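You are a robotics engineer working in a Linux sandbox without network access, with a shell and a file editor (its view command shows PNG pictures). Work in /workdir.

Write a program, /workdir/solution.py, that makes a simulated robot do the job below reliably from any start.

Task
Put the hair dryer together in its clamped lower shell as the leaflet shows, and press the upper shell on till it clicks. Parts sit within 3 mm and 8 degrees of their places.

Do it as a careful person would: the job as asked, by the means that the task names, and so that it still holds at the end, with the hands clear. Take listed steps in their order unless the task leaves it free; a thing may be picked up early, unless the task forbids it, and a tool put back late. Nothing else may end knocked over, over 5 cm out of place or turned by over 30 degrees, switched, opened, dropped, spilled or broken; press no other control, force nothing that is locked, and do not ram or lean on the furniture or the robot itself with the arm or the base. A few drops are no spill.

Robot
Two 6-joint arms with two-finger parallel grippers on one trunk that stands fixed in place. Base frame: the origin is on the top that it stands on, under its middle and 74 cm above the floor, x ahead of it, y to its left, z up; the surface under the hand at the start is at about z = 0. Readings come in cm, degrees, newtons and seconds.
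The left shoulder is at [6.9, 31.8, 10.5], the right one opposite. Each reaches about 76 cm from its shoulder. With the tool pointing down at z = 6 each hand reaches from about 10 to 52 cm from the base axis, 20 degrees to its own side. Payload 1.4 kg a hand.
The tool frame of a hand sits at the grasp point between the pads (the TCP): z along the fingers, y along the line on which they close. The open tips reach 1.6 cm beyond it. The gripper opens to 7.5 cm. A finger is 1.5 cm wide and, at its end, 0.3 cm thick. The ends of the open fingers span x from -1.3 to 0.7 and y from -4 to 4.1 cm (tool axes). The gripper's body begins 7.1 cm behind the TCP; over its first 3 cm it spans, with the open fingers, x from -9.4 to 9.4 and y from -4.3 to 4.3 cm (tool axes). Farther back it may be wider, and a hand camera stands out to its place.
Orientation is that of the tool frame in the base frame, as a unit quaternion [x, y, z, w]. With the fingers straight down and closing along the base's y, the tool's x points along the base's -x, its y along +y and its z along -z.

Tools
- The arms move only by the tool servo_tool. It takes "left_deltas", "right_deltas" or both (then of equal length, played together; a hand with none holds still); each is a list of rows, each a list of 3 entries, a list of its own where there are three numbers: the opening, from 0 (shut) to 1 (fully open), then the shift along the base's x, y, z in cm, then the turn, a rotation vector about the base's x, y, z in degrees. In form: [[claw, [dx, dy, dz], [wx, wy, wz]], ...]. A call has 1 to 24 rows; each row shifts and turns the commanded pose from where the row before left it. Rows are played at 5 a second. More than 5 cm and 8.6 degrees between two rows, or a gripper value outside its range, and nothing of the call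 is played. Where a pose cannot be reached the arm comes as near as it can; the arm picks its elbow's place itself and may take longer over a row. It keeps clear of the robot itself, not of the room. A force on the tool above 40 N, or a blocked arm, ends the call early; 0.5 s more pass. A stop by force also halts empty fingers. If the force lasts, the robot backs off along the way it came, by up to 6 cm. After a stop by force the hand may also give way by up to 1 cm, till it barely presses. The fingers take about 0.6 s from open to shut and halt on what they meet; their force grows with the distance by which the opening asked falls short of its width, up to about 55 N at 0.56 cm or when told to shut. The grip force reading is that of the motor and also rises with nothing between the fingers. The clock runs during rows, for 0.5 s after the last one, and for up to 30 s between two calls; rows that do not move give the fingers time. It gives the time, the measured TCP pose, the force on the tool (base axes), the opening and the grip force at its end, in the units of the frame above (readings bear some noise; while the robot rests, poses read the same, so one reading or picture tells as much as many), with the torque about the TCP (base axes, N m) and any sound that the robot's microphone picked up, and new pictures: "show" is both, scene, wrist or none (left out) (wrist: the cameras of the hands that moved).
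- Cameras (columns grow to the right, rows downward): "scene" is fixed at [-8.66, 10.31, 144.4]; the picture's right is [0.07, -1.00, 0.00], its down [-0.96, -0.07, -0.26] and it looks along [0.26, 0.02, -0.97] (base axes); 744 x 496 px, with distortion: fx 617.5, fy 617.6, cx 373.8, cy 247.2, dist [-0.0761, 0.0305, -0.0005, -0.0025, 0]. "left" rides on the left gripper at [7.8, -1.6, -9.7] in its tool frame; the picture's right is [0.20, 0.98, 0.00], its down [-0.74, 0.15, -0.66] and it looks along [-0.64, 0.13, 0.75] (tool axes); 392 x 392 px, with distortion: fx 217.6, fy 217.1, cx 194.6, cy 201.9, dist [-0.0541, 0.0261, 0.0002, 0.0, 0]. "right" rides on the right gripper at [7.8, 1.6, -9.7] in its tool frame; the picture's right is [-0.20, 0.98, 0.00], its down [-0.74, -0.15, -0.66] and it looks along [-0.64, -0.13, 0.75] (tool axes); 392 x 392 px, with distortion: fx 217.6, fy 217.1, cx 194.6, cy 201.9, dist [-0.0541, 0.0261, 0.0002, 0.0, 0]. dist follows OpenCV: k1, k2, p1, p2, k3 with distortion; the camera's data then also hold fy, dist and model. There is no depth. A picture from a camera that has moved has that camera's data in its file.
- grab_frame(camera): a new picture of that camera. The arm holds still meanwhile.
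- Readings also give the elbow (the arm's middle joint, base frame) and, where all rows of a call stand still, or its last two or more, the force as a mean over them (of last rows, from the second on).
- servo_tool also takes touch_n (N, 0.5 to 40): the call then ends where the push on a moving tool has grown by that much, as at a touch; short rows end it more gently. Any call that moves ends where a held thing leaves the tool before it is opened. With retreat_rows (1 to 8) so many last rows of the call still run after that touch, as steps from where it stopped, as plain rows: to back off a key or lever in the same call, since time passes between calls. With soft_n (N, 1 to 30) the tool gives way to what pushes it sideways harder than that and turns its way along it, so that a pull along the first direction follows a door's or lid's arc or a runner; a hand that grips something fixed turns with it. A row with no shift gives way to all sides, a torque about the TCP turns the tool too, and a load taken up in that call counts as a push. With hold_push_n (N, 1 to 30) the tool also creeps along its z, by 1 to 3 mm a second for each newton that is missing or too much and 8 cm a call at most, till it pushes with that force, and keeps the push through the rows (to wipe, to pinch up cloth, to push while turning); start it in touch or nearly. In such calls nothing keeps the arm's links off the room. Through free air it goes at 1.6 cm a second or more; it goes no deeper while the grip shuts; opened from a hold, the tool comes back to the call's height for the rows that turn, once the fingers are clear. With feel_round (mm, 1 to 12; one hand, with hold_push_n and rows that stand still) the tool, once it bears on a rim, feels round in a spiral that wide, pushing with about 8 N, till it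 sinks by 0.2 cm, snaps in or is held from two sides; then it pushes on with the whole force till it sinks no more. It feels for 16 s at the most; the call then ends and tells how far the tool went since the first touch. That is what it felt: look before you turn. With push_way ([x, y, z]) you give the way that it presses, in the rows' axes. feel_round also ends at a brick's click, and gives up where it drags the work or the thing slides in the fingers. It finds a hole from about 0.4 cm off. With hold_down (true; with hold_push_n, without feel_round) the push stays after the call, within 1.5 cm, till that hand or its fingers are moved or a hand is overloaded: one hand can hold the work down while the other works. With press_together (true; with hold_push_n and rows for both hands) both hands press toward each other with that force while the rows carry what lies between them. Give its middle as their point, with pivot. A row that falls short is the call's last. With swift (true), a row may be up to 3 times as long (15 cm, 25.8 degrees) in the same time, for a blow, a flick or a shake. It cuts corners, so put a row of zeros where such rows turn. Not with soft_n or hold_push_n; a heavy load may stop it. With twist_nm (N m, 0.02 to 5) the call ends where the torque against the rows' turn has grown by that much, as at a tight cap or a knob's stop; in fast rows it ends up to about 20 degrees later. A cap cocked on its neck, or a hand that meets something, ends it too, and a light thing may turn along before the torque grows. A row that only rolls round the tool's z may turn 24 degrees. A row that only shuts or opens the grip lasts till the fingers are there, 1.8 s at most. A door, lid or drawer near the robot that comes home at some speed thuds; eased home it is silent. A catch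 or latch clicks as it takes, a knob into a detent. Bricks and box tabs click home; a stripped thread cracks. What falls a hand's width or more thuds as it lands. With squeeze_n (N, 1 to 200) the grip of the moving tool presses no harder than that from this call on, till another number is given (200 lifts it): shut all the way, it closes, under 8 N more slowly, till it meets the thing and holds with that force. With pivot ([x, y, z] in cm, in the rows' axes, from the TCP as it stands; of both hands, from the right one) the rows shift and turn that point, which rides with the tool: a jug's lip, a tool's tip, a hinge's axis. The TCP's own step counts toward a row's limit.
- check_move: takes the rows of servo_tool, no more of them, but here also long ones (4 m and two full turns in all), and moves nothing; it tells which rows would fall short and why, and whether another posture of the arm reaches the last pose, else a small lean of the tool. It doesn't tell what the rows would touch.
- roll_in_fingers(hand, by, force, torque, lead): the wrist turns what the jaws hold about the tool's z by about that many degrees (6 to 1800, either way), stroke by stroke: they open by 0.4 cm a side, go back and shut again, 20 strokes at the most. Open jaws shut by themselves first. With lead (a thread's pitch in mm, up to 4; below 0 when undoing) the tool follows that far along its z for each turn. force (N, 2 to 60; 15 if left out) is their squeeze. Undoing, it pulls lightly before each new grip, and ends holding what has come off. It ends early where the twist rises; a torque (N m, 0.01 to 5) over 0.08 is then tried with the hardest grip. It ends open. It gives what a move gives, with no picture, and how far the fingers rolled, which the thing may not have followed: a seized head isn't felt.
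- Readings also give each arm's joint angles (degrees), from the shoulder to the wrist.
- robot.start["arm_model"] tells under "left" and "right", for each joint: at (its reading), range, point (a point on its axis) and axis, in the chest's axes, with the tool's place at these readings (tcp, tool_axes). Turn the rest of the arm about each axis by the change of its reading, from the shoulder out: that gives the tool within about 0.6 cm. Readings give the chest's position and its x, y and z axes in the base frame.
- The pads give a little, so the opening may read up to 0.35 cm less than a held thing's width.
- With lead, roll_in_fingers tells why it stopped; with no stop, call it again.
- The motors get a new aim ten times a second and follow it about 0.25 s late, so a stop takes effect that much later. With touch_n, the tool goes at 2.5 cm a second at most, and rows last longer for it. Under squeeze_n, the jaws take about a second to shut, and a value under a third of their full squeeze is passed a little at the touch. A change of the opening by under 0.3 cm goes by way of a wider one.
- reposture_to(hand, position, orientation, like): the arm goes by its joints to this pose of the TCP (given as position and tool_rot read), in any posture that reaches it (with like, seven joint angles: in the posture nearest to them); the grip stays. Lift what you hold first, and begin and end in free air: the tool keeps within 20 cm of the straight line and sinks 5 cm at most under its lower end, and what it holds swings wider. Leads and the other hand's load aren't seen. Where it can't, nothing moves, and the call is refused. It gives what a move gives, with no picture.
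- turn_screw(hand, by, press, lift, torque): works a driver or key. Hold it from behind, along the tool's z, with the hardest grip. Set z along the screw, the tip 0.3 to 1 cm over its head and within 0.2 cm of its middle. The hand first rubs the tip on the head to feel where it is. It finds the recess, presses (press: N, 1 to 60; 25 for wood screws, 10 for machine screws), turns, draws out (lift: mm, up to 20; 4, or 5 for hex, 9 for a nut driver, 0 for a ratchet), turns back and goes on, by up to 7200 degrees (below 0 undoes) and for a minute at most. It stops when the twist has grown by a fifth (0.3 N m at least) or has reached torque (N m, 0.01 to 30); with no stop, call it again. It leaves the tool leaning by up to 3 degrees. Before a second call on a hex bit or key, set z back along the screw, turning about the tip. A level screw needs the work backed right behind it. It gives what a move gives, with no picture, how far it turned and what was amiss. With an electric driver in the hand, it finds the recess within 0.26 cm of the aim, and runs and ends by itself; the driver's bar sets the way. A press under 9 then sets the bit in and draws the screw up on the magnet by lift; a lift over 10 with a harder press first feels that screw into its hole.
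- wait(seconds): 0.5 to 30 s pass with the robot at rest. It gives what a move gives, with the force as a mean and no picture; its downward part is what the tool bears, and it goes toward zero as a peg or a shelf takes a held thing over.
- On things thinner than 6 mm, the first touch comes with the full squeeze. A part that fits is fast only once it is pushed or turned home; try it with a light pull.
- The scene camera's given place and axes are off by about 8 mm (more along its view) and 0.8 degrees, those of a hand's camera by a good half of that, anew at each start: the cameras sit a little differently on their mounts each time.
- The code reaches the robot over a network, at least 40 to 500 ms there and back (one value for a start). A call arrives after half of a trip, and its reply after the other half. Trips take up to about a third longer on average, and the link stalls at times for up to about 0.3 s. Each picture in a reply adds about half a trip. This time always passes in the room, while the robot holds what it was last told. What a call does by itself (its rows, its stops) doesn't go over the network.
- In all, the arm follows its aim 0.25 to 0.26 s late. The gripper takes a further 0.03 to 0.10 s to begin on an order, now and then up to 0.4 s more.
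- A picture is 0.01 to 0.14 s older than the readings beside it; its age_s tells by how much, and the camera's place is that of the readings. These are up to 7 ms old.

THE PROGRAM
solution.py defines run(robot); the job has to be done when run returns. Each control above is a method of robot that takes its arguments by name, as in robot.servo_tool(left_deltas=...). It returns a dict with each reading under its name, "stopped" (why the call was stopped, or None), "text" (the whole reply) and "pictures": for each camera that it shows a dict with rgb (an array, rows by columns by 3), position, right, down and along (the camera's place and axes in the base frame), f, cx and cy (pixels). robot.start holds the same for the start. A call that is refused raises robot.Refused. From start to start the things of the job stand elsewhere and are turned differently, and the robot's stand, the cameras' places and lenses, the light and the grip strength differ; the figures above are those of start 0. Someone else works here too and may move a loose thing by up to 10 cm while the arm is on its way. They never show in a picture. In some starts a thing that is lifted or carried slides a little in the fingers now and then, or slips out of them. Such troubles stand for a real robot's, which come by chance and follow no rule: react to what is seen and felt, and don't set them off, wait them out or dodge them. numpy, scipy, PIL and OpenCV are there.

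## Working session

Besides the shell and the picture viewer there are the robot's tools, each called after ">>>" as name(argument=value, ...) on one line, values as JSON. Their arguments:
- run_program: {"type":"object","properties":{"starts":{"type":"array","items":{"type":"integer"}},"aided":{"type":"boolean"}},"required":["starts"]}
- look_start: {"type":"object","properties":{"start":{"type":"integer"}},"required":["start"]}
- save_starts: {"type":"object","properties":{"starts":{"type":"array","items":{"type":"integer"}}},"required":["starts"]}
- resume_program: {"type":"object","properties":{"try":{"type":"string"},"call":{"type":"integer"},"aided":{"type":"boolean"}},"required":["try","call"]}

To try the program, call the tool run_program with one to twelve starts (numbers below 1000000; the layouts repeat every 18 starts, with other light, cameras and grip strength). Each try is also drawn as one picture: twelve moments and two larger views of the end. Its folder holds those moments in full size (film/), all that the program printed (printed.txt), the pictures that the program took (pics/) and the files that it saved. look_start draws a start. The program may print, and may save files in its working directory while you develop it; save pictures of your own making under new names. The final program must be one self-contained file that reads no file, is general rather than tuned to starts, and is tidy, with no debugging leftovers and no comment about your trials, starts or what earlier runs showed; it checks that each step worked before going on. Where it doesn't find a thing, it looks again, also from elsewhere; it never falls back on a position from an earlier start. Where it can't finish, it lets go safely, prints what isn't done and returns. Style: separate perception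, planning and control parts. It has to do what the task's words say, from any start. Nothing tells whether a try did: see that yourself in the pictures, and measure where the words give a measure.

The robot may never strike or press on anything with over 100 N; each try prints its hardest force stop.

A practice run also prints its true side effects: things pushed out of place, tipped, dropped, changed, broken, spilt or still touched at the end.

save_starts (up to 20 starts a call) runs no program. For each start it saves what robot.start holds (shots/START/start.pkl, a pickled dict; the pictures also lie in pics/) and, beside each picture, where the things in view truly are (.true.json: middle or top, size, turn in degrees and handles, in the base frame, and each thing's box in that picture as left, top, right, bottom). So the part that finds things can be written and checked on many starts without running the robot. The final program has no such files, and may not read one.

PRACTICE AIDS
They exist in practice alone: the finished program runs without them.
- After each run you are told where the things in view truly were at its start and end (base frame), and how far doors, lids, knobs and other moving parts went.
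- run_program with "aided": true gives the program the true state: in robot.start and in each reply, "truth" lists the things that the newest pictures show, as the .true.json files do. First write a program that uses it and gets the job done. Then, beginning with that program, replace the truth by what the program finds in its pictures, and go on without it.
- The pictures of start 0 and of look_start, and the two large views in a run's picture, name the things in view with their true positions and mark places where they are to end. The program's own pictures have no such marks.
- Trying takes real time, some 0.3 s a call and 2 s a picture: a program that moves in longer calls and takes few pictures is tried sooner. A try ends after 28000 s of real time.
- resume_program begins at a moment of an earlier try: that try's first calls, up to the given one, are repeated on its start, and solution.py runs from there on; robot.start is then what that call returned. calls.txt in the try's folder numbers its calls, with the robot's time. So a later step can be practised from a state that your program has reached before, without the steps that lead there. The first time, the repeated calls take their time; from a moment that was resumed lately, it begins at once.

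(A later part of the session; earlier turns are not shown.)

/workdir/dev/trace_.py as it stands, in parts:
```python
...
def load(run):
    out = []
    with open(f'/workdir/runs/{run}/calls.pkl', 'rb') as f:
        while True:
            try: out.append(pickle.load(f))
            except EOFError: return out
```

```bash
cd /workdir && cat > tmp/inside.py <<'E'
import sys, cv2, numpy as np, glob, json
# run:fx:fy:turn  (fixture place from the end truth)
def proj(c,p):
    d=np.array(p)-c['position']; z=d@c['along']
    x,y=d@c['right']/z,d@c['down']/z
    return np.array([c['f']*x+c['cx'],c['f']*y+c['cy']]),z
tiles=[]
for a in sys.argv[2:]:
    run,fx,fy,turn=a.split(':'); fx,fy,t=float(fx),float(fy),np.radians(float(turn)+90)
    R=np.array([[np.cos(t),-np.sin(t)],[np.sin(t),np.cos(t)]])
    W=lambda dx,dy,z=5.2: [*(np.array([fx,fy])+R@[dx,dy]),z]
    c_=[]
    for f in sorted(glob.glob(f'runs/{run}/pics/*_left.png')+glob.glob(f'runs/{run}/pics/*_right.png'),key=lambda f:int(f.split('/')[-1].split('_')[0])):
        c=json.load(open(f[:-3]+'json'))
        if 'position' not in c: continue
        P=[proj(c,W(*p)) for p in [(0,8.2),(0,0),(-10,0)]]
        if all(z>5 and z<32 and (10<u).all() and (u<382).all() for u,z in P[:2]):
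            im=cv2.imread(f); u=P[0][0].astype(int)
            r=int(217*2.5/P[0][1]); patch=im[max(0,u[1]-r):u[1]+r,max(0,u[0]-r):u[0]+r].astype(float)
            red=((patch[...,2]>1.5*patch[...,0]+8)&(patch[...,2]>50)).mean()
            c_.append((f,red,P))
    good=[x for x in c_ if x[1]>.12]
    print(run,[(x[0].split('/')[-1][:-4],round(x[1],2)) for x in c_[-9:]])
    k=int(sys.argv[1])
    for f,red,P in good[-k:]:
        im=cv2.imread(f); im=((im/255.)**.65*255).astype(np.uint8); im=cv2.resize(im,(520,520),interpolation=cv2.INTER_CUBIC)
        cv2.putText(im,run[4:]+' '+f.split('/')[-1],(2,512),0,.6,(0,255,255),1); tiles.append(im)
k=3; tiles+=[tiles[0]*0]*(-len(tiles)%k)
cv2.imwrite('tmp/a.png',np.vstack([np.hstack(tiles[j:j+k]) for j in range(0,len(tiles),k)]))
E
rm -f tmp/a.png; python tmp/inside.py 1 033_start112:40.5:19.4:-90 033_start113:40.5:19.4:-90 033_start114:40.5:19.4:-90 033_start115:35.5:14.4:-90 033_start116:40.5:19.4:-90 033_start117:40.6:10.5:0
```

```text
033_start112 [('614_left', np.float64(0.0)), ('630_left', np.float64(0.02)), ('632_left', np.float64(0.06)), ('634_left', np.float64(0.02)), ('693_left', np.float64(0.0)), ('700_left', np.float64(0.0)), ('718_left', np.float64(0.0)), ('720_left', np.float64(0.01)), ('737_left', np.float64(0.01))]
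033_start113 [('618_left', np.float64(0.0)), ('633_left', np.float64(0.01)), ('635_left', np.float64(0.09)), ('637_left', np.float64(0.14)), ('701_left', np.float64(0.02)), ('708_left', np.float64(0.02)), ('731_left', np.float64(0.02)), ('733_left', np.float64(0.0)), ('748_left', np.float64(0.0))]
033_start114 [('723_left', np.float64(0.0)), ('741_left', np.float64(0.0)), ('743_left', np.float64(0.01)), ('745_left', np.float64(0.0)), ('808_left', np.float64(0.0)), ('815_left', np.float64(0.0)), ('837_left', np.float64(0.0)), ('839_left', np.float64(0.0)), ('855_left', np.float64(0.0))]
033_start115 [('573_left', np.float64(0.23)), ('575_left', np.float64(0.18)), ('577_left', np.float64(0.02)), ('588_left', np.float64(0.21)), ('632_right', np.float64(0.09)), ('639_right', np.float64(0.1)), ('656_right', np.float64(0.09)), ('660_left', np.float64(0.05)), ('674_left', np.float64(0.05))]
033_start116 [('584_left', np.float64(0.02)), ('586_left', np.float64(0.04)), ('588_left', np.float64(0.06)), ('590_left', np.float64(0.03)), ('660_left', np.float64(0.0)), ('665_left', np.float64(0.0)), ('688_left', np.float64(0.0)), ('690_left', np.float64(0.0)), ('704_left', np.float64(0.0))]
033_start117 [('519_right', np.float64(0.11)), ('524_right', np.float64(0.1)), ('535_right', np.float64(0.1)), ('537_right', np.float64(0.09)), ('542_right', np.float64(0.11)), ('553_right', np.float64(0.1)), ('605_left', np.float64(0.06)), ('614_left', np.float64(0.1)), ('616_left', np.float64(0.2))]
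```

View /workdir/tmp/a.png

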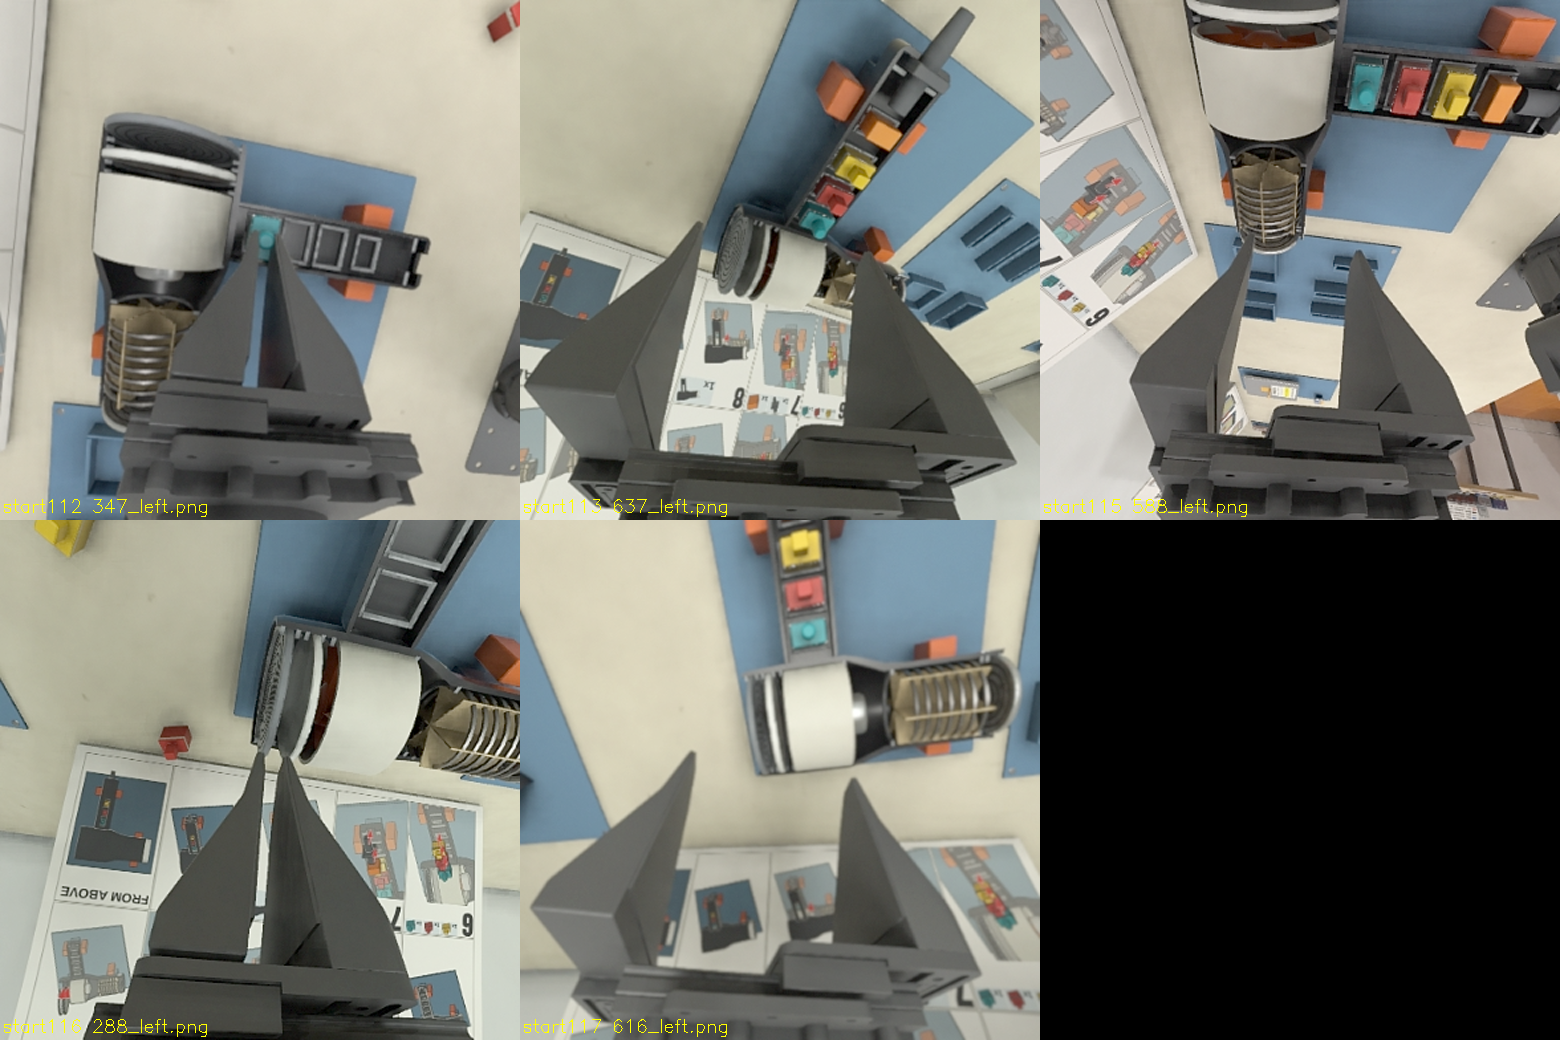

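```bash
cd /workdir && cat > tmp/inside.py <<'E'
import sys, cv2, numpy as np, glob, json
def proj(c,p):
    d=np.array(p)-c['position']; z=d@c['along']
    x,y=d@c['right']/z,d@c['down']/z
    return np.array([c['f']*x+c['cx'],c['f']*y+c['cy']]),z
tiles=[]
for a in sys.argv[2:]:
    run,fx,fy,turn=a.split(':'); fx,fy,t=float(fx),float(fy),np.radians(float(turn)+90)
    R=np.array([[np.cos(t),-np.sin(t)],[np.sin(t),np.cos(t)]])
    W=lambda dx,dy,z=5.2: [*(np.array([fx,fy])+R@[dx,dy]),z]
    c_=[]
    for f in sorted(glob.glob(f'runs/{run}/pics/*_left.png')+glob.glob(f'runs/{run}/pics/*_right.png'),key=lambda f:int(f.split('/')[-1].split('_')[0])):
        c=json.load(open(f[:-3]+'json'))
        if 'position' not in c: continue
        u,z=proj(c,W(0,.7))
        if 5<z<36 and (15<u).all() and (u<377).all():
            im=cv2.imread(f); u=u.astype(int); r=int(217*1.5/z)
            patch=im[max(0,u[1]-r):u[1]+r,max(0,u[0]-r):u[0]+r].astype(float)
            if (patch.min(2)>.7*np.percentile(im.min(2),90)).mean()>.5 and abs(patch[...,2].mean()-patch[...,0].mean())<40: c_.append(f)
    print(run,[x.split('/')[-1][:-4] for x in c_[-6:]])
    for f in c_[-int(sys.argv[1]):]:
        im=cv2.imread(f); im=((im/255.)**.65*255).astype(np.uint8); im=cv2.resize(im,(440,440),interpolation=cv2.INTER_CUBIC)
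        cv2.putText(im,run[4:]+' '+f.split('/')[-1],(2,432),0,.6,(0,255,255),1); tiles.append(im)
k=4; tiles+=[tiles[0]*0]*(-len(tiles)%k)
cv2.imwrite('tmp/a.png',np.vstack([np.hstack(tiles[j:j+k]) for j in range(0,len(tiles),k)]))
E
rm -f tmp/a.png; python tmp/inside.py 4 033_start112:40.5:19.4:-90 033_start114:40.5:19.4:-90 033_start116:40.5:19.4:-90
```

```text
033_start112 ['362_left', '461_left', '463_left', '630_left', '632_left', '634_left']
033_start114 ['575_left', '591_left', '691_left', '715_left', '743_left', '745_left']
033_start116 ['268_left', '272_left', '288_left', '584_left', '586_left', '590_left']
```

View /workdir/tmp/a.png

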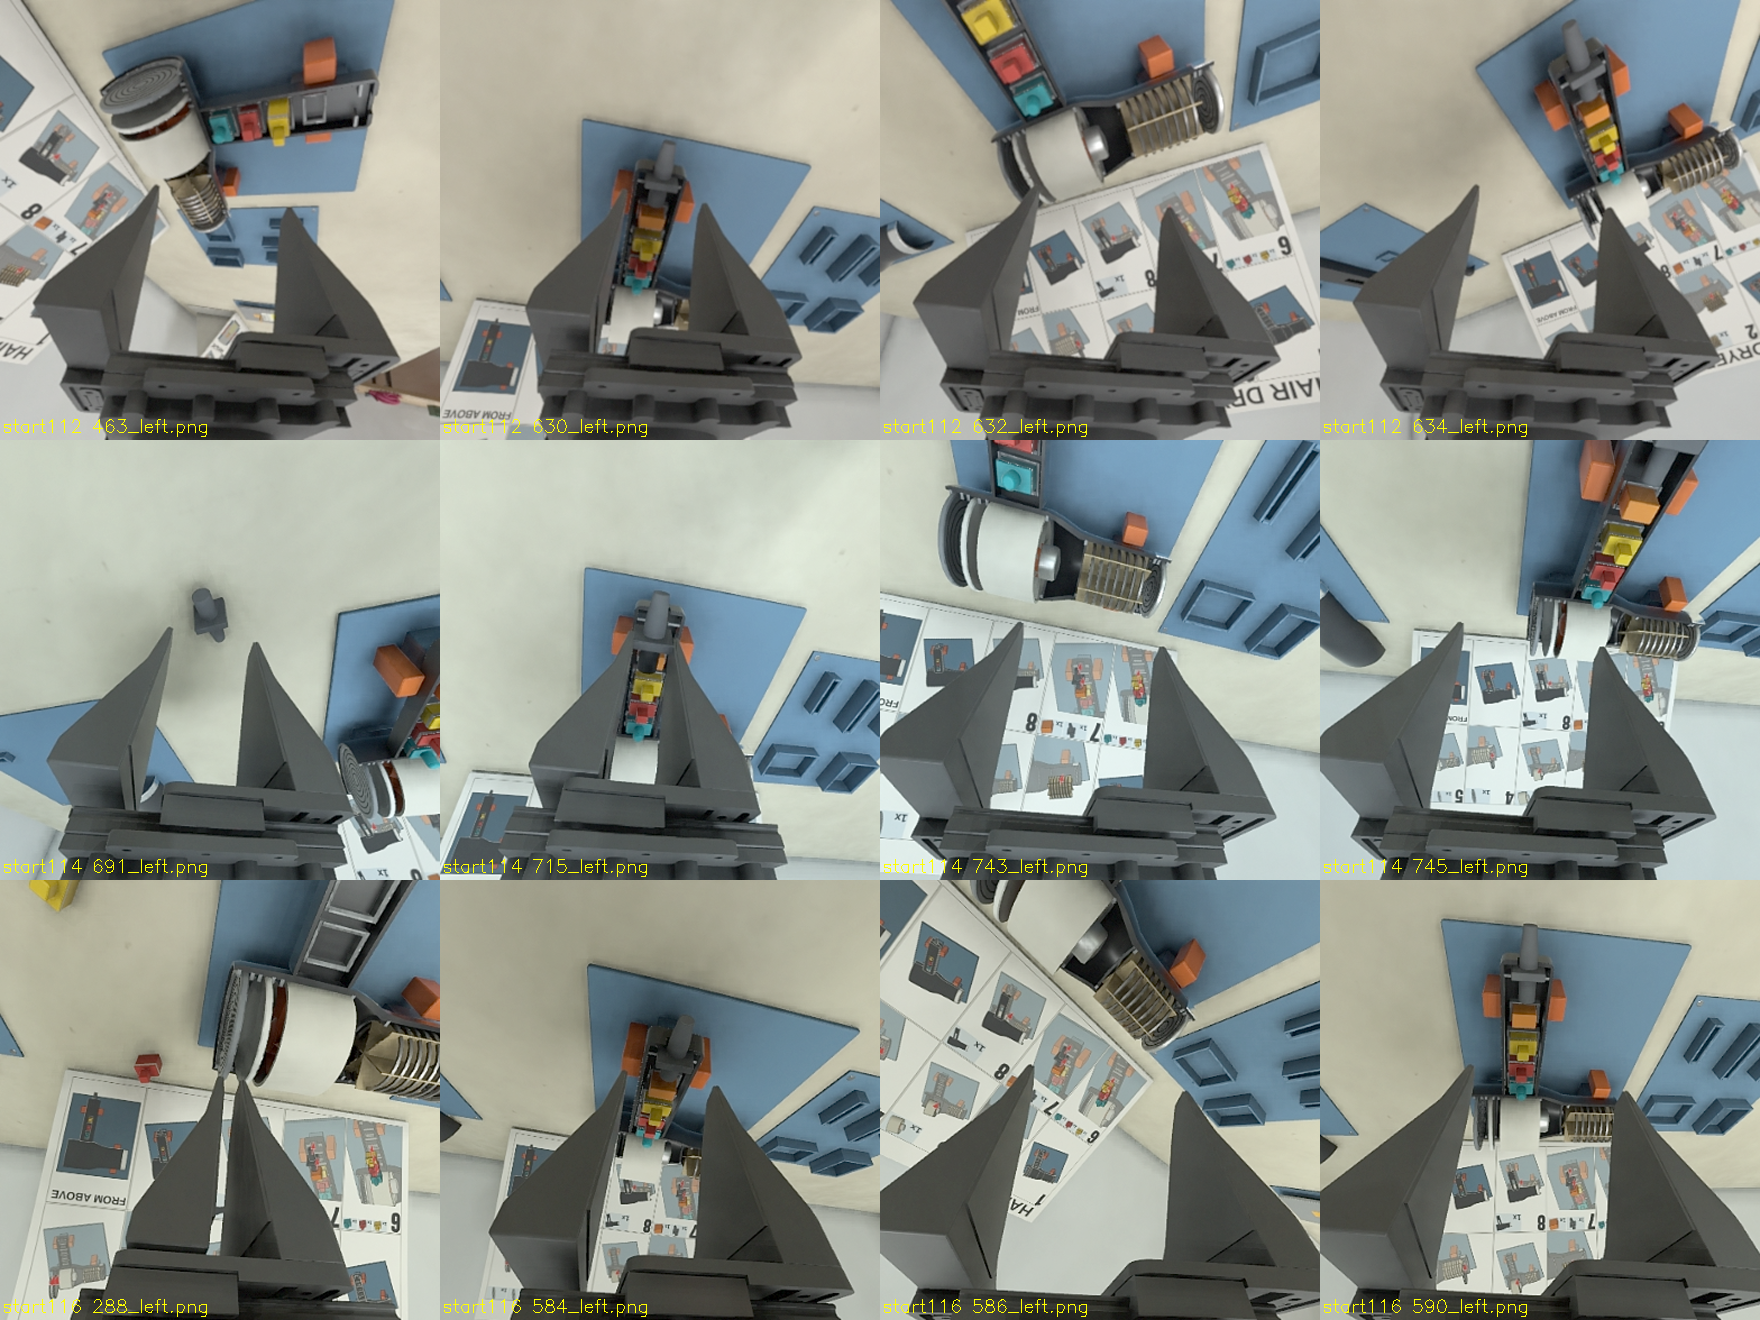

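```bash
cd /workdir && rm -f tmp/a.png; python tmp/inside.py 3 033_start118:35.5:24.4:-90 033_start119:35.5:24.4:-90 033_start120:40.5:19.4:-90 033_start121:35.5:9.4:-90 033_start117:40.6:10.5:0 
```

```text
033_start118 ['510_left', '538_left', '545_left', '563_left', '565_left', '568_left']
033_start119 ['495_left', '509_left', '517_left', '536_left', '538_left', '540_left']
033_start120 ['433_left', '494_left', '502_left', '522_left', '526_left', '528_left']
033_start121 ['376_left', '537_left', '544_left', '560_left', '563_left', '565_left']
033_start117 ['219_left', '237_left', '246_left', '267_left', '507_left', '616_left']
```

View /workdir/tmp/a.png

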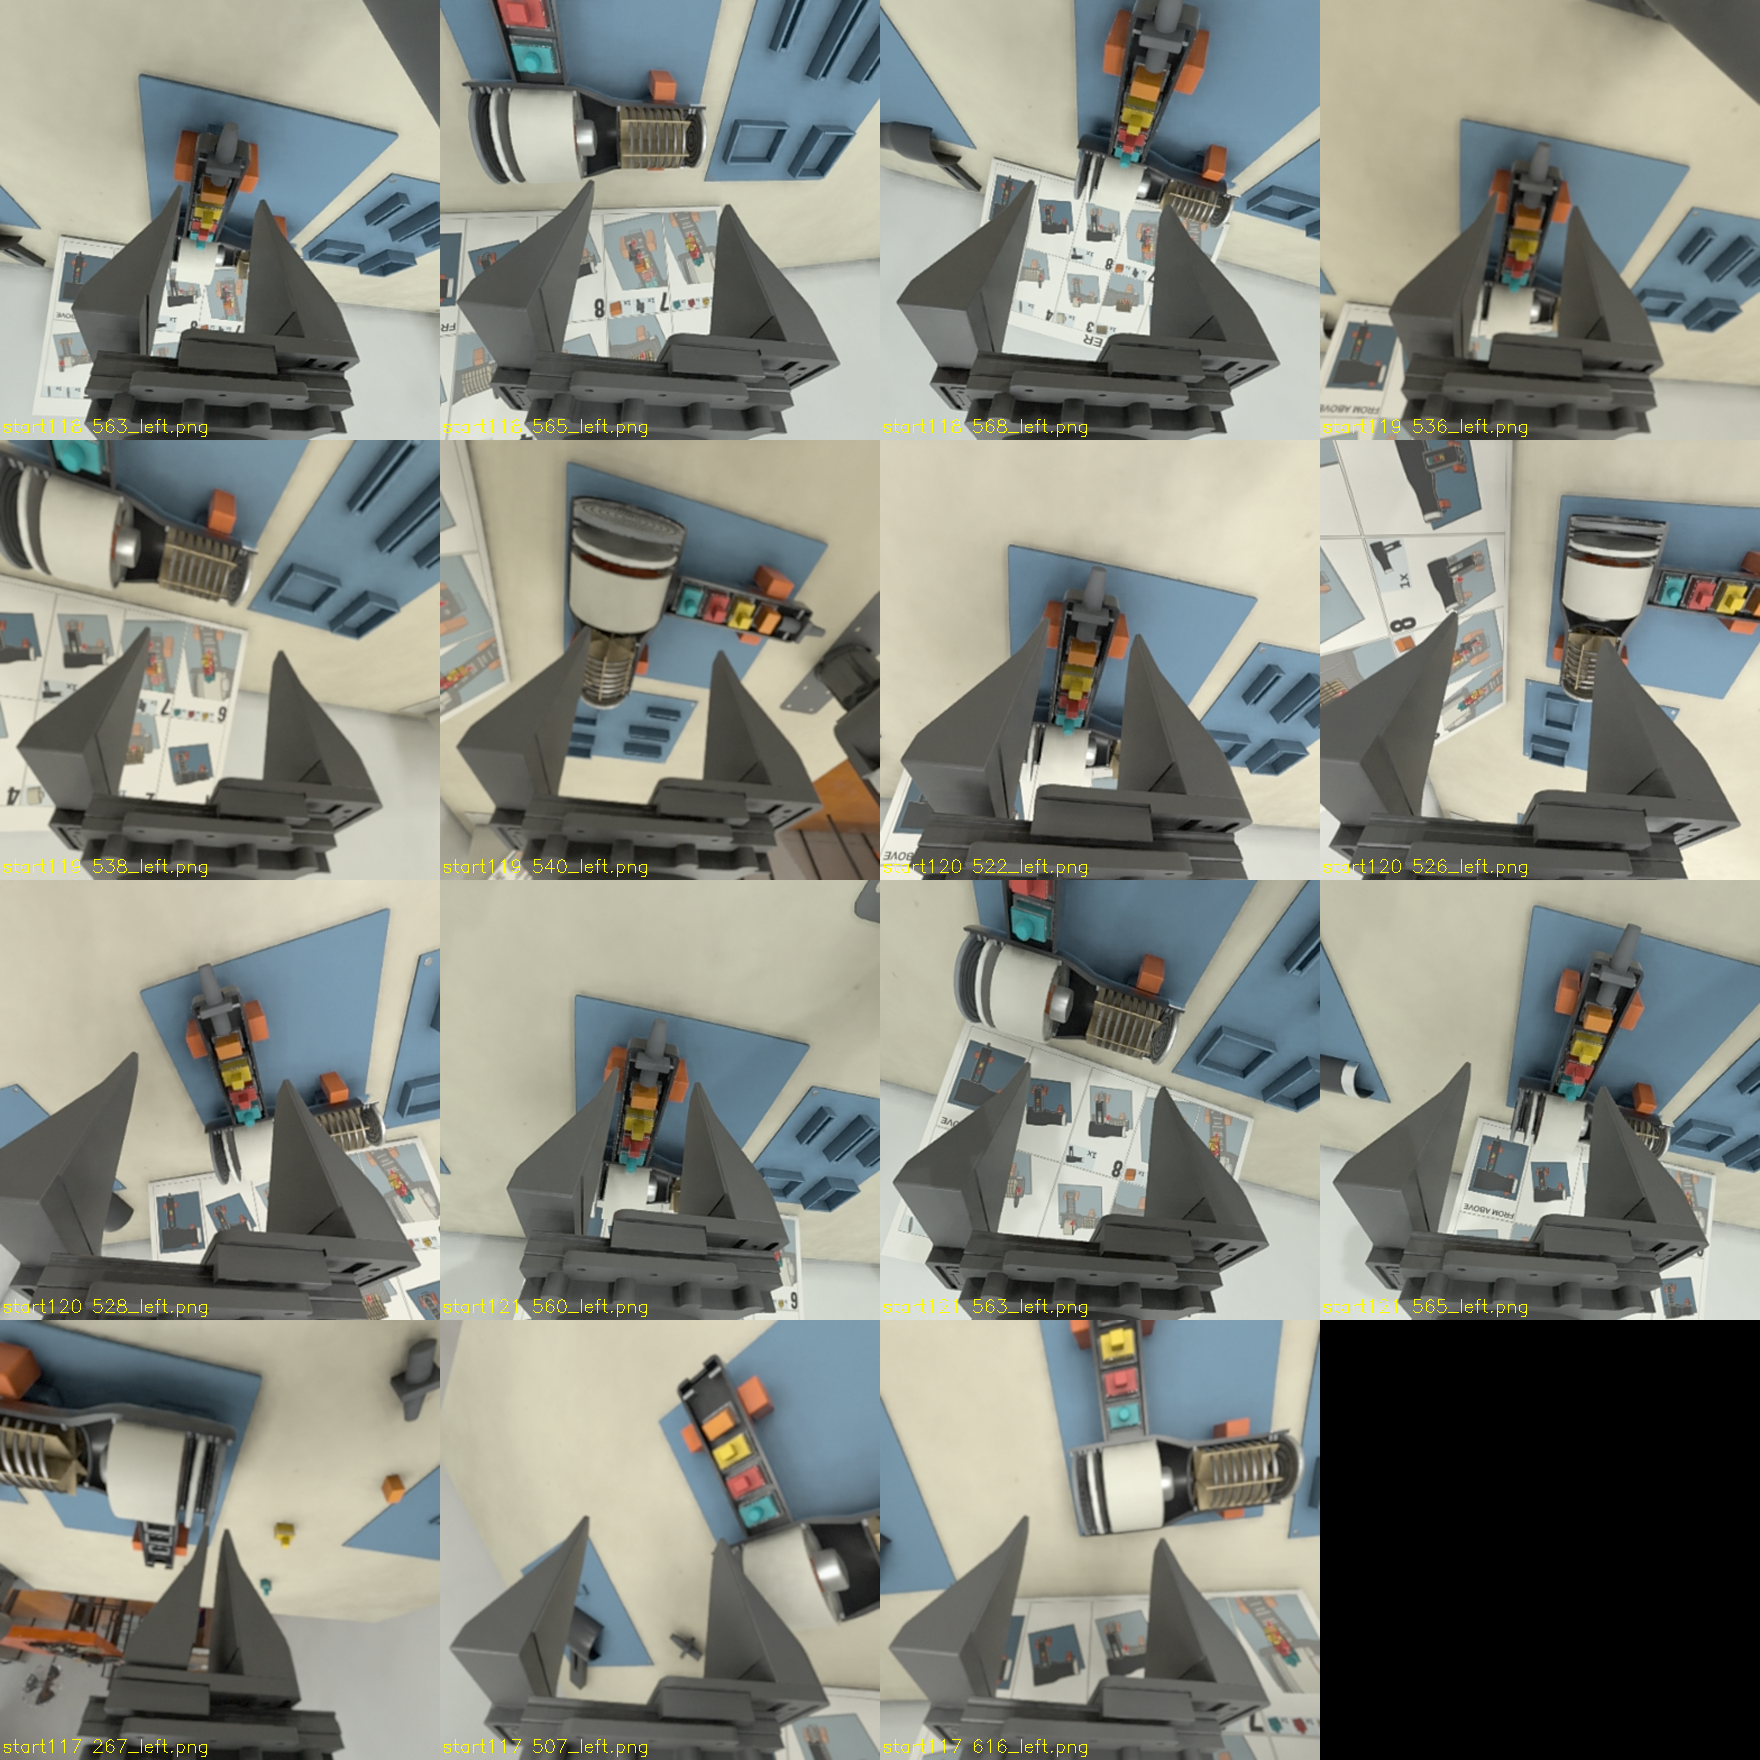

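>>> run_program(starts=[122,123,124,125,126,127,128,129])

```text
start 122: the program ran to its end; ended at 1039 s after 830 calls; force stops 0; side effects: none; picture: runs/034_start122/film.png
truly, at the start (base frame, cm): nozzle grille middle [31.5, 39.0, 3.0], turned -90.0 degrees; lint filter middle [32.5, 44.0, 4.1], turned -90.0 degrees; intake grille middle [32.5, 49.0, 4.1], turned -90.0 degrees; heater coil middle [31.4, 33.6, 3.1], turned -63.0 degrees; fan motor middle [46.8, 62.0, 3.6], turned -112.0 degrees; cool-air button middle [36.7, 1.8, 1.6], turned -44.0 degrees; heat switch middle [22.5, -26.0, 1.6], turned -40.0 degrees; speed switch middle [47.5, -1.0, 1.6], turned -2.0 degrees; capacitor middle [38.7, 10.0, 1.1], turned 148.0 degrees; cord sleeve middle [42.2, -36.5, 1.2], turned 63.0 degrees; upper dryer shell middle [52.6, -19.5, 2.2], turned 79.0 degrees; clean sled middle [30.0, 91.0, 1.6], turned -90.0 degrees; taped drive lid middle [42.1, 87.0, 2.5], turned -90.0 degrees
truly, at the end (base frame, cm): cool-air button middle [34.9, 19.4, 5.5], turned -91.0 degrees; heat switch middle [32.6, 19.4, 5.5], turned 89.0 degrees; speed switch middle [30.3, 19.4, 5.5], turned -89.0 degrees; cord sleeve middle [24.2, 19.4, 5.2], turned -91.0 degrees; upper dryer shell middle [34.1, 23.1, 7.2], turned -90.0 degrees; leaflet middle [60.8, 25.6, 13.3], turned -91.0 degrees
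The hair dryer is assembled and its upper shell has clicked home.

start 123: the program ran to its end; ended at 959 s after 715 calls; force stops 0; side effects: none; picture: runs/034_start123/film.png
truly, at the start (base frame, cm): nozzle grille middle [31.5, 39.0, 3.0], turned -90.0 degrees; lint filter middle [32.5, 44.0, 4.1], turned -90.0 degrees; intake grille middle [32.5, 49.0, 4.1], turned -90.0 degrees; heater coil middle [50.0, 18.5, 2.6], turned 64.0 degrees; fan motor middle [25.9, 58.7, 3.6], turned -161.0 degrees; cool-air button middle [17.3, -8.5, 1.6], turned 38.0 degrees; heat switch middle [45.1, -13.8, 1.9], turned -101.0 degrees; speed switch middle [25.8, 9.4, 1.6], turned 109.0 degrees; capacitor middle [26.3, -16.4, 1.1], turned -69.0 degrees; cord sleeve middle [25.0, 3.4, 1.2], turned -118.0 degrees; upper dryer shell middle [51.2, -29.4, 2.2], turned 94.0 degrees; leaflet middle [62.4, 17.0, 13.3], turned -90.0 degrees
truly, at the end (base frame, cm): nozzle grille middle [40.5, 31.3, 5.1], turned -90.0 degrees; cool-air button middle [34.9, 19.4, 5.5], turned 90.0 degrees; heat switch middle [32.6, 19.4, 5.5], turned -90.0 degrees; speed switch middle [30.3, 19.4, 5.5], turned 90.0 degrees; cord sleeve middle [24.3, 19.4, 5.2], turned -90.0 degrees; upper dryer shell middle [34.1, 23.1, 7.2], turned -90.0 degrees; leaflet middle [62.4, 17.0, 13.3], turned -90.0 degrees
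The hair dryer is assembled and its upper shell has clicked home.

start 124: the program ran to its end; ended at 895 s after 588 calls; force stops 0; side effects: none; picture: runs/034_start124/film.png
truly, at the start (base frame, cm): lint filter middle [27.5, 39.0, 4.1], turned -90.0 degrees; intake grille middle [27.5, 44.0, 4.1], turned -90.0 degrees; heater coil middle [23.5, 23.8, 3.2], turned -132.0 degrees; fan motor middle [16.5, 48.6, 3.6], turned 1.0 degrees; cool-air button middle [18.9, -27.6, 1.6], turned 151.0 degrees; heat switch middle [22.7, 3.0, 1.6], turned -21.0 degrees; speed switch middle [23.1, -38.3, 1.6], turned 140.0 degrees; capacitor middle [40.8, 4.7, 1.1], turned -28.0 degrees; cord sleeve middle [15.1, -34.3, 1.2], turned 174.0 degrees; upper dryer shell middle [35.1, -20.5, 2.2], turned -90.0 degrees; leaflet middle [56.8, 11.8, 13.3], turned -87.0 degrees
truly, at the end (base frame, cm): cool-air button middle [29.9, 14.4, 5.5], turned -89.0 degrees; heat switch middle [27.6, 14.4, 5.5], turned 90.0 degrees; speed switch middle [25.3, 14.4, 5.5], turned -90.0 degrees; cord sleeve middle [19.2, 14.4, 5.2], turned -91.0 degrees; upper dryer shell middle [29.2, 18.1, 7.2], turned -90.0 degrees; leaflet middle [56.8, 11.8, 13.3], turned -87.0 degrees
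The hair dryer is assembled and its upper shell has clicked home.

start 125: the program ran to its end; ended at 1007 s after 719 calls; force stops 0; side effects: none; picture: runs/034_start125/film.png
truly, at the start (base frame, cm): nozzle grille middle [31.5, 39.0, 3.0], turned -90.0 degrees; lint filter middle [32.5, 44.0, 4.1], turned -90.0 degrees; intake grille middle [32.5, 49.0, 4.1], turned -90.0 degrees; heater coil middle [47.0, 5.3, 2.6], turned -129.0 degrees; fan motor middle [27.3, 27.3, 4.2], turned -107.0 degrees; heat switch middle [35.0, 8.1, 1.6], turned -57.0 degrees; speed switch middle [15.6, 3.8, 1.6], turned 124.0 degrees; cord sleeve middle [23.0, -21.0, 1.2], turned 148.0 degrees; upper dryer shell middle [57.2, -24.4, 1.9], turned -34.0 degrees; leaflet middle [62.6, 18.2, 13.3], turned -90.0 degrees
truly, at the end (base frame, cm): nozzle grille middle [40.5, 31.3, 5.1], turned -90.0 degrees; cool-air button middle [34.9, 19.4, 5.5], turned -90.0 degrees; heat switch middle [32.6, 19.4, 5.5], turned -91.0 degrees; cord sleeve middle [24.2, 19.4, 5.2], turned -88.0 degrees; upper dryer shell middle [34.1, 23.1, 7.2], turned -90.0 degrees; leaflet middle [62.6, 18.2, 13.3], turned -90.0 degrees
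fan motor: the fan motor is not where it was
The hair dryer is assembled and its upper shell has clicked home.

start 126: the program ran to its end; ended at 995 s after 637 calls; force stops 0; side effects: none; picture: runs/034_start126/film.png
truly, at the start (base frame, cm): nozzle grille middle [31.5, 39.0, 3.0], turned -90.0 degrees; lint filter middle [32.5, 44.0, 4.1], turned -90.0 degrees; intake grille middle [32.5, 49.0, 4.1], turned -90.0 degrees; heater coil middle [17.3, 35.2, 2.6], turned 167.0 degrees; fan motor middle [27.3, 25.6, 4.2], turned 53.0 degrees; cool-air button middle [21.3, -23.7, 1.6], turned -49.0 degrees; heat switch middle [18.8, 17.1, 1.6], turned 27.0 degrees; speed switch middle [24.0, 9.9, 1.6], turned 33.0 degrees; capacitor middle [48.2, 7.5, 1.1], turned -162.0 degrees; cord sleeve middle [23.3, -31.4, 1.2], turned 174.0 degrees; upper dryer shell middle [55.4, -22.1, 2.2], turned 62.0 degrees; clean sled middle [30.0, 91.0, 1.6], turned -90.0 degrees; taped drive lid middle [42.1, 87.0, 2.5], turned -90.0 degrees
truly, at the end (base frame, cm): intake grille middle [40.5, 15.2, 5.1], turned -90.0 degrees; cool-air button middle [34.9, 19.4, 5.5], turned 89.0 degrees; heat switch middle [32.6, 19.4, 5.5], turned 90.0 degrees; speed switch middle [30.3, 19.4, 5.5], turned 90.0 degrees; cord sleeve middle [24.2, 19.3, 5.2], turned -90.0 degrees; upper dryer shell middle [34.1, 23.1, 7.2], turned -90.0 degrees; leaflet middle [61.8, 17.8, 13.3], turned -91.0 degrees
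heater coil: the heater coil slipped out
The hair dryer is assembled and its upper shell has clicked home.

start 127: the program ran to its end; ended at 1130 s after 776 calls; force stops 0; side effects: none; picture: runs/034_start127/film.png
truly, at the start (base frame, cm): nozzle grille middle [31.5, 39.0, 3.0], turned -90.0 degrees; lint filter middle [32.5, 44.0, 4.1], turned -90.0 degrees; intake grille middle [32.5, 49.0, 4.1], turned -90.0 degrees; heater coil middle [16.0, 38.5, 2.6], turned 138.0 degrees; fan motor middle [29.3, 26.7, 4.2], turned -23.0 degrees; cool-air button middle [43.3, 5.3, 1.6], turned -141.0 degrees; heat switch middle [17.8, 14.4, 1.6], turned 125.0 degrees; speed switch middle [35.6, 2.3, 1.6], turned 19.0 degrees; capacitor middle [38.7, 9.3, 1.1], turned -75.0 degrees; cord sleeve middle [28.5, -31.5, 1.2], turned -160.0 degrees; upper dryer shell middle [54.7, -26.5, 2.2], turned 99.0 degrees; clean sled middle [30.0, 91.0, 1.6], turned -90.0 degrees; taped drive lid middle [42.1, 87.0, 2.5], turned -90.0 degrees
truly, at the end (base frame, cm): cool-air button middle [34.9, 19.4, 5.5], turned -91.0 degrees; heat switch middle [32.6, 19.4, 5.5], turned 90.0 degrees; speed switch middle [30.3, 19.4, 5.5], turned 89.0 degrees; cord sleeve middle [24.2, 19.4, 5.2], turned -90.0 degrees; upper dryer shell middle [34.2, 23.1, 7.2], turned -90.0 degrees; leaflet middle [62.4, 17.0, 13.3], turned -90.0 degrees
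heater coil: the heater coil is not where it was
The hair dryer is assembled and its upper shell has clicked home.

start 128: the program ran to its end; ended at 967 s after 701 calls; force stops 0; side effects: none; picture: runs/034_start128/film.png
truly, at the start (base frame, cm): nozzle grille middle [26.5, 34.0, 3.0], turned -90.0 degrees; lint filter middle [27.5, 39.0, 4.1], turned -90.0 degrees; intake grille middle [27.5, 44.0, 4.1], turned -90.0 degrees; heater coil middle [34.1, 50.8, 2.8], turned 93.0 degrees; fan motor middle [15.1, 17.9, 3.6], turned 154.0 degrees; cool-air button middle [29.4, 2.5, 1.6], turned 125.0 degrees; heat switch middle [37.5, 1.3, 1.6], turned -99.0 degrees; speed switch middle [7.7, -2.1, 1.6], turned -122.0 degrees; capacitor middle [24.9, -26.1, 1.4], turned 141.0 degrees; cord sleeve middle [11.9, -12.8, 1.2], turned 119.0 degrees; upper dryer shell middle [45.9, -28.6, 2.2], turned 92.0 degrees; leaflet middle [54.0, 15.3, 13.3], turned -96.0 degrees
truly, at the end (base frame, cm): nozzle grille middle [35.5, 26.3, 5.1], turned -90.0 degrees; cool-air button middle [29.9, 14.4, 5.5], turned -90.0 degrees; heat switch middle [27.6, 14.4, 5.5], turned -91.0 degrees; speed switch middle [25.3, 14.4, 5.5], turned 90.0 degrees; cord sleeve middle [19.2, 14.4, 5.2], turned -90.0 degrees; upper dryer shell middle [29.1, 18.1, 7.2], turned -90.0 degrees; leaflet middle [54.0, 15.3, 13.3], turned -96.0 degrees
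fan motor: the fan motor is not where it was
speed switch: stopped in row 1 (right hand): the held thing left the tool; the commanded pose is now the measured one
The hair dryer is assembled and its upper shell has clicked home.

start 129: the program ran to its end; ended at 757 s after 601 calls; force stops 0; side effects: none; picture: runs/034_start129/film.png
truly, at the start (base frame, cm): nozzle grille middle [31.5, 29.0, 3.0], turned -90.0 degrees; lint filter middle [32.5, 34.0, 4.1], turned -90.0 degrees; intake grille middle [32.5, 39.0, 4.1], turned -90.0 degrees; heater coil middle [58.8, 39.3, 2.6], turned -152.0 degrees; fan motor middle [35.1, 48.3, 3.6], turned -72.0 degrees; cool-air button middle [40.9, 1.4, 1.6], turned 32.0 degrees; heat switch middle [15.3, -42.5, 1.6], turned 168.0 degrees; speed switch middle [55.0, -13.9, 1.6], turned 51.0 degrees; capacitor middle [44.6, -6.9, 1.1], turned -20.0 degrees; cord sleeve middle [41.4, -44.9, 1.2], turned -86.0 degrees; upper dryer shell middle [40.1, -25.5, 2.2], turned -90.0 degrees; leaflet middle [60.4, 10.7, 13.3], turned -91.0 degrees
truly, at the end (base frame, cm): nozzle grille middle [40.5, 21.3, 5.2], turned -90.0 degrees; cool-air button middle [34.9, 9.4, 5.5], turned 90.0 degrees; heat switch middle [32.6, 9.4, 5.5], turned -90.0 degrees; speed switch middle [30.3, 9.4, 5.5], turned 90.0 degrees; cord sleeve middle [24.3, 9.3, 5.2], turned -90.0 degrees; upper dryer shell middle [34.1, 13.1, 7.2], turned -90.0 degrees; leaflet middle [60.4, 10.7, 13.3], turned -91.0 degrees
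heater coil: the left hand cannot reach there
The hair dryer is assembled and its upper shell has clicked home.
```

```bash
cd /workdir && rm -f tmp/a.png; python tmp/inside.py 2 034_start122:40.5:19.4:-90 034_start123:40.5:19.4:-90 034_start124:35.5:14.4:-90 034_start125:40.5:19.4:-90 034_start126:40.5:19.4:-90 034_start127:40.5:19.4:-90 034_start128:35.5:14.4:-90 034_start129:40.5:9.4:-90
```

```text
034_start122 ['669_left', '724_left', '770_left', '772_left', '774_left', '776_left']
034_start123 ['570_left', '631_left', '639_left', '654_left', '656_left', '658_left']
034_start124 ['448_left', '472_left', '533_left', '541_left', '563_left', '568_left']
034_start125 ['586_left', '612_left', '619_left', '659_left', '661_left', '663_left']
034_start126 ['484_left', '548_left', '554_left', '571_left', '573_left', '575_left']
034_start127 ['589_left', '596_left', '645_left', '677_left', '679_left', '681_left']
034_start128 ['558_left', '564_left', '605_left', '637_left', '640_left', '642_left']
034_start129 ['312_left', '314_left', '320_left', '325_left', '333_left', '562_left']
```

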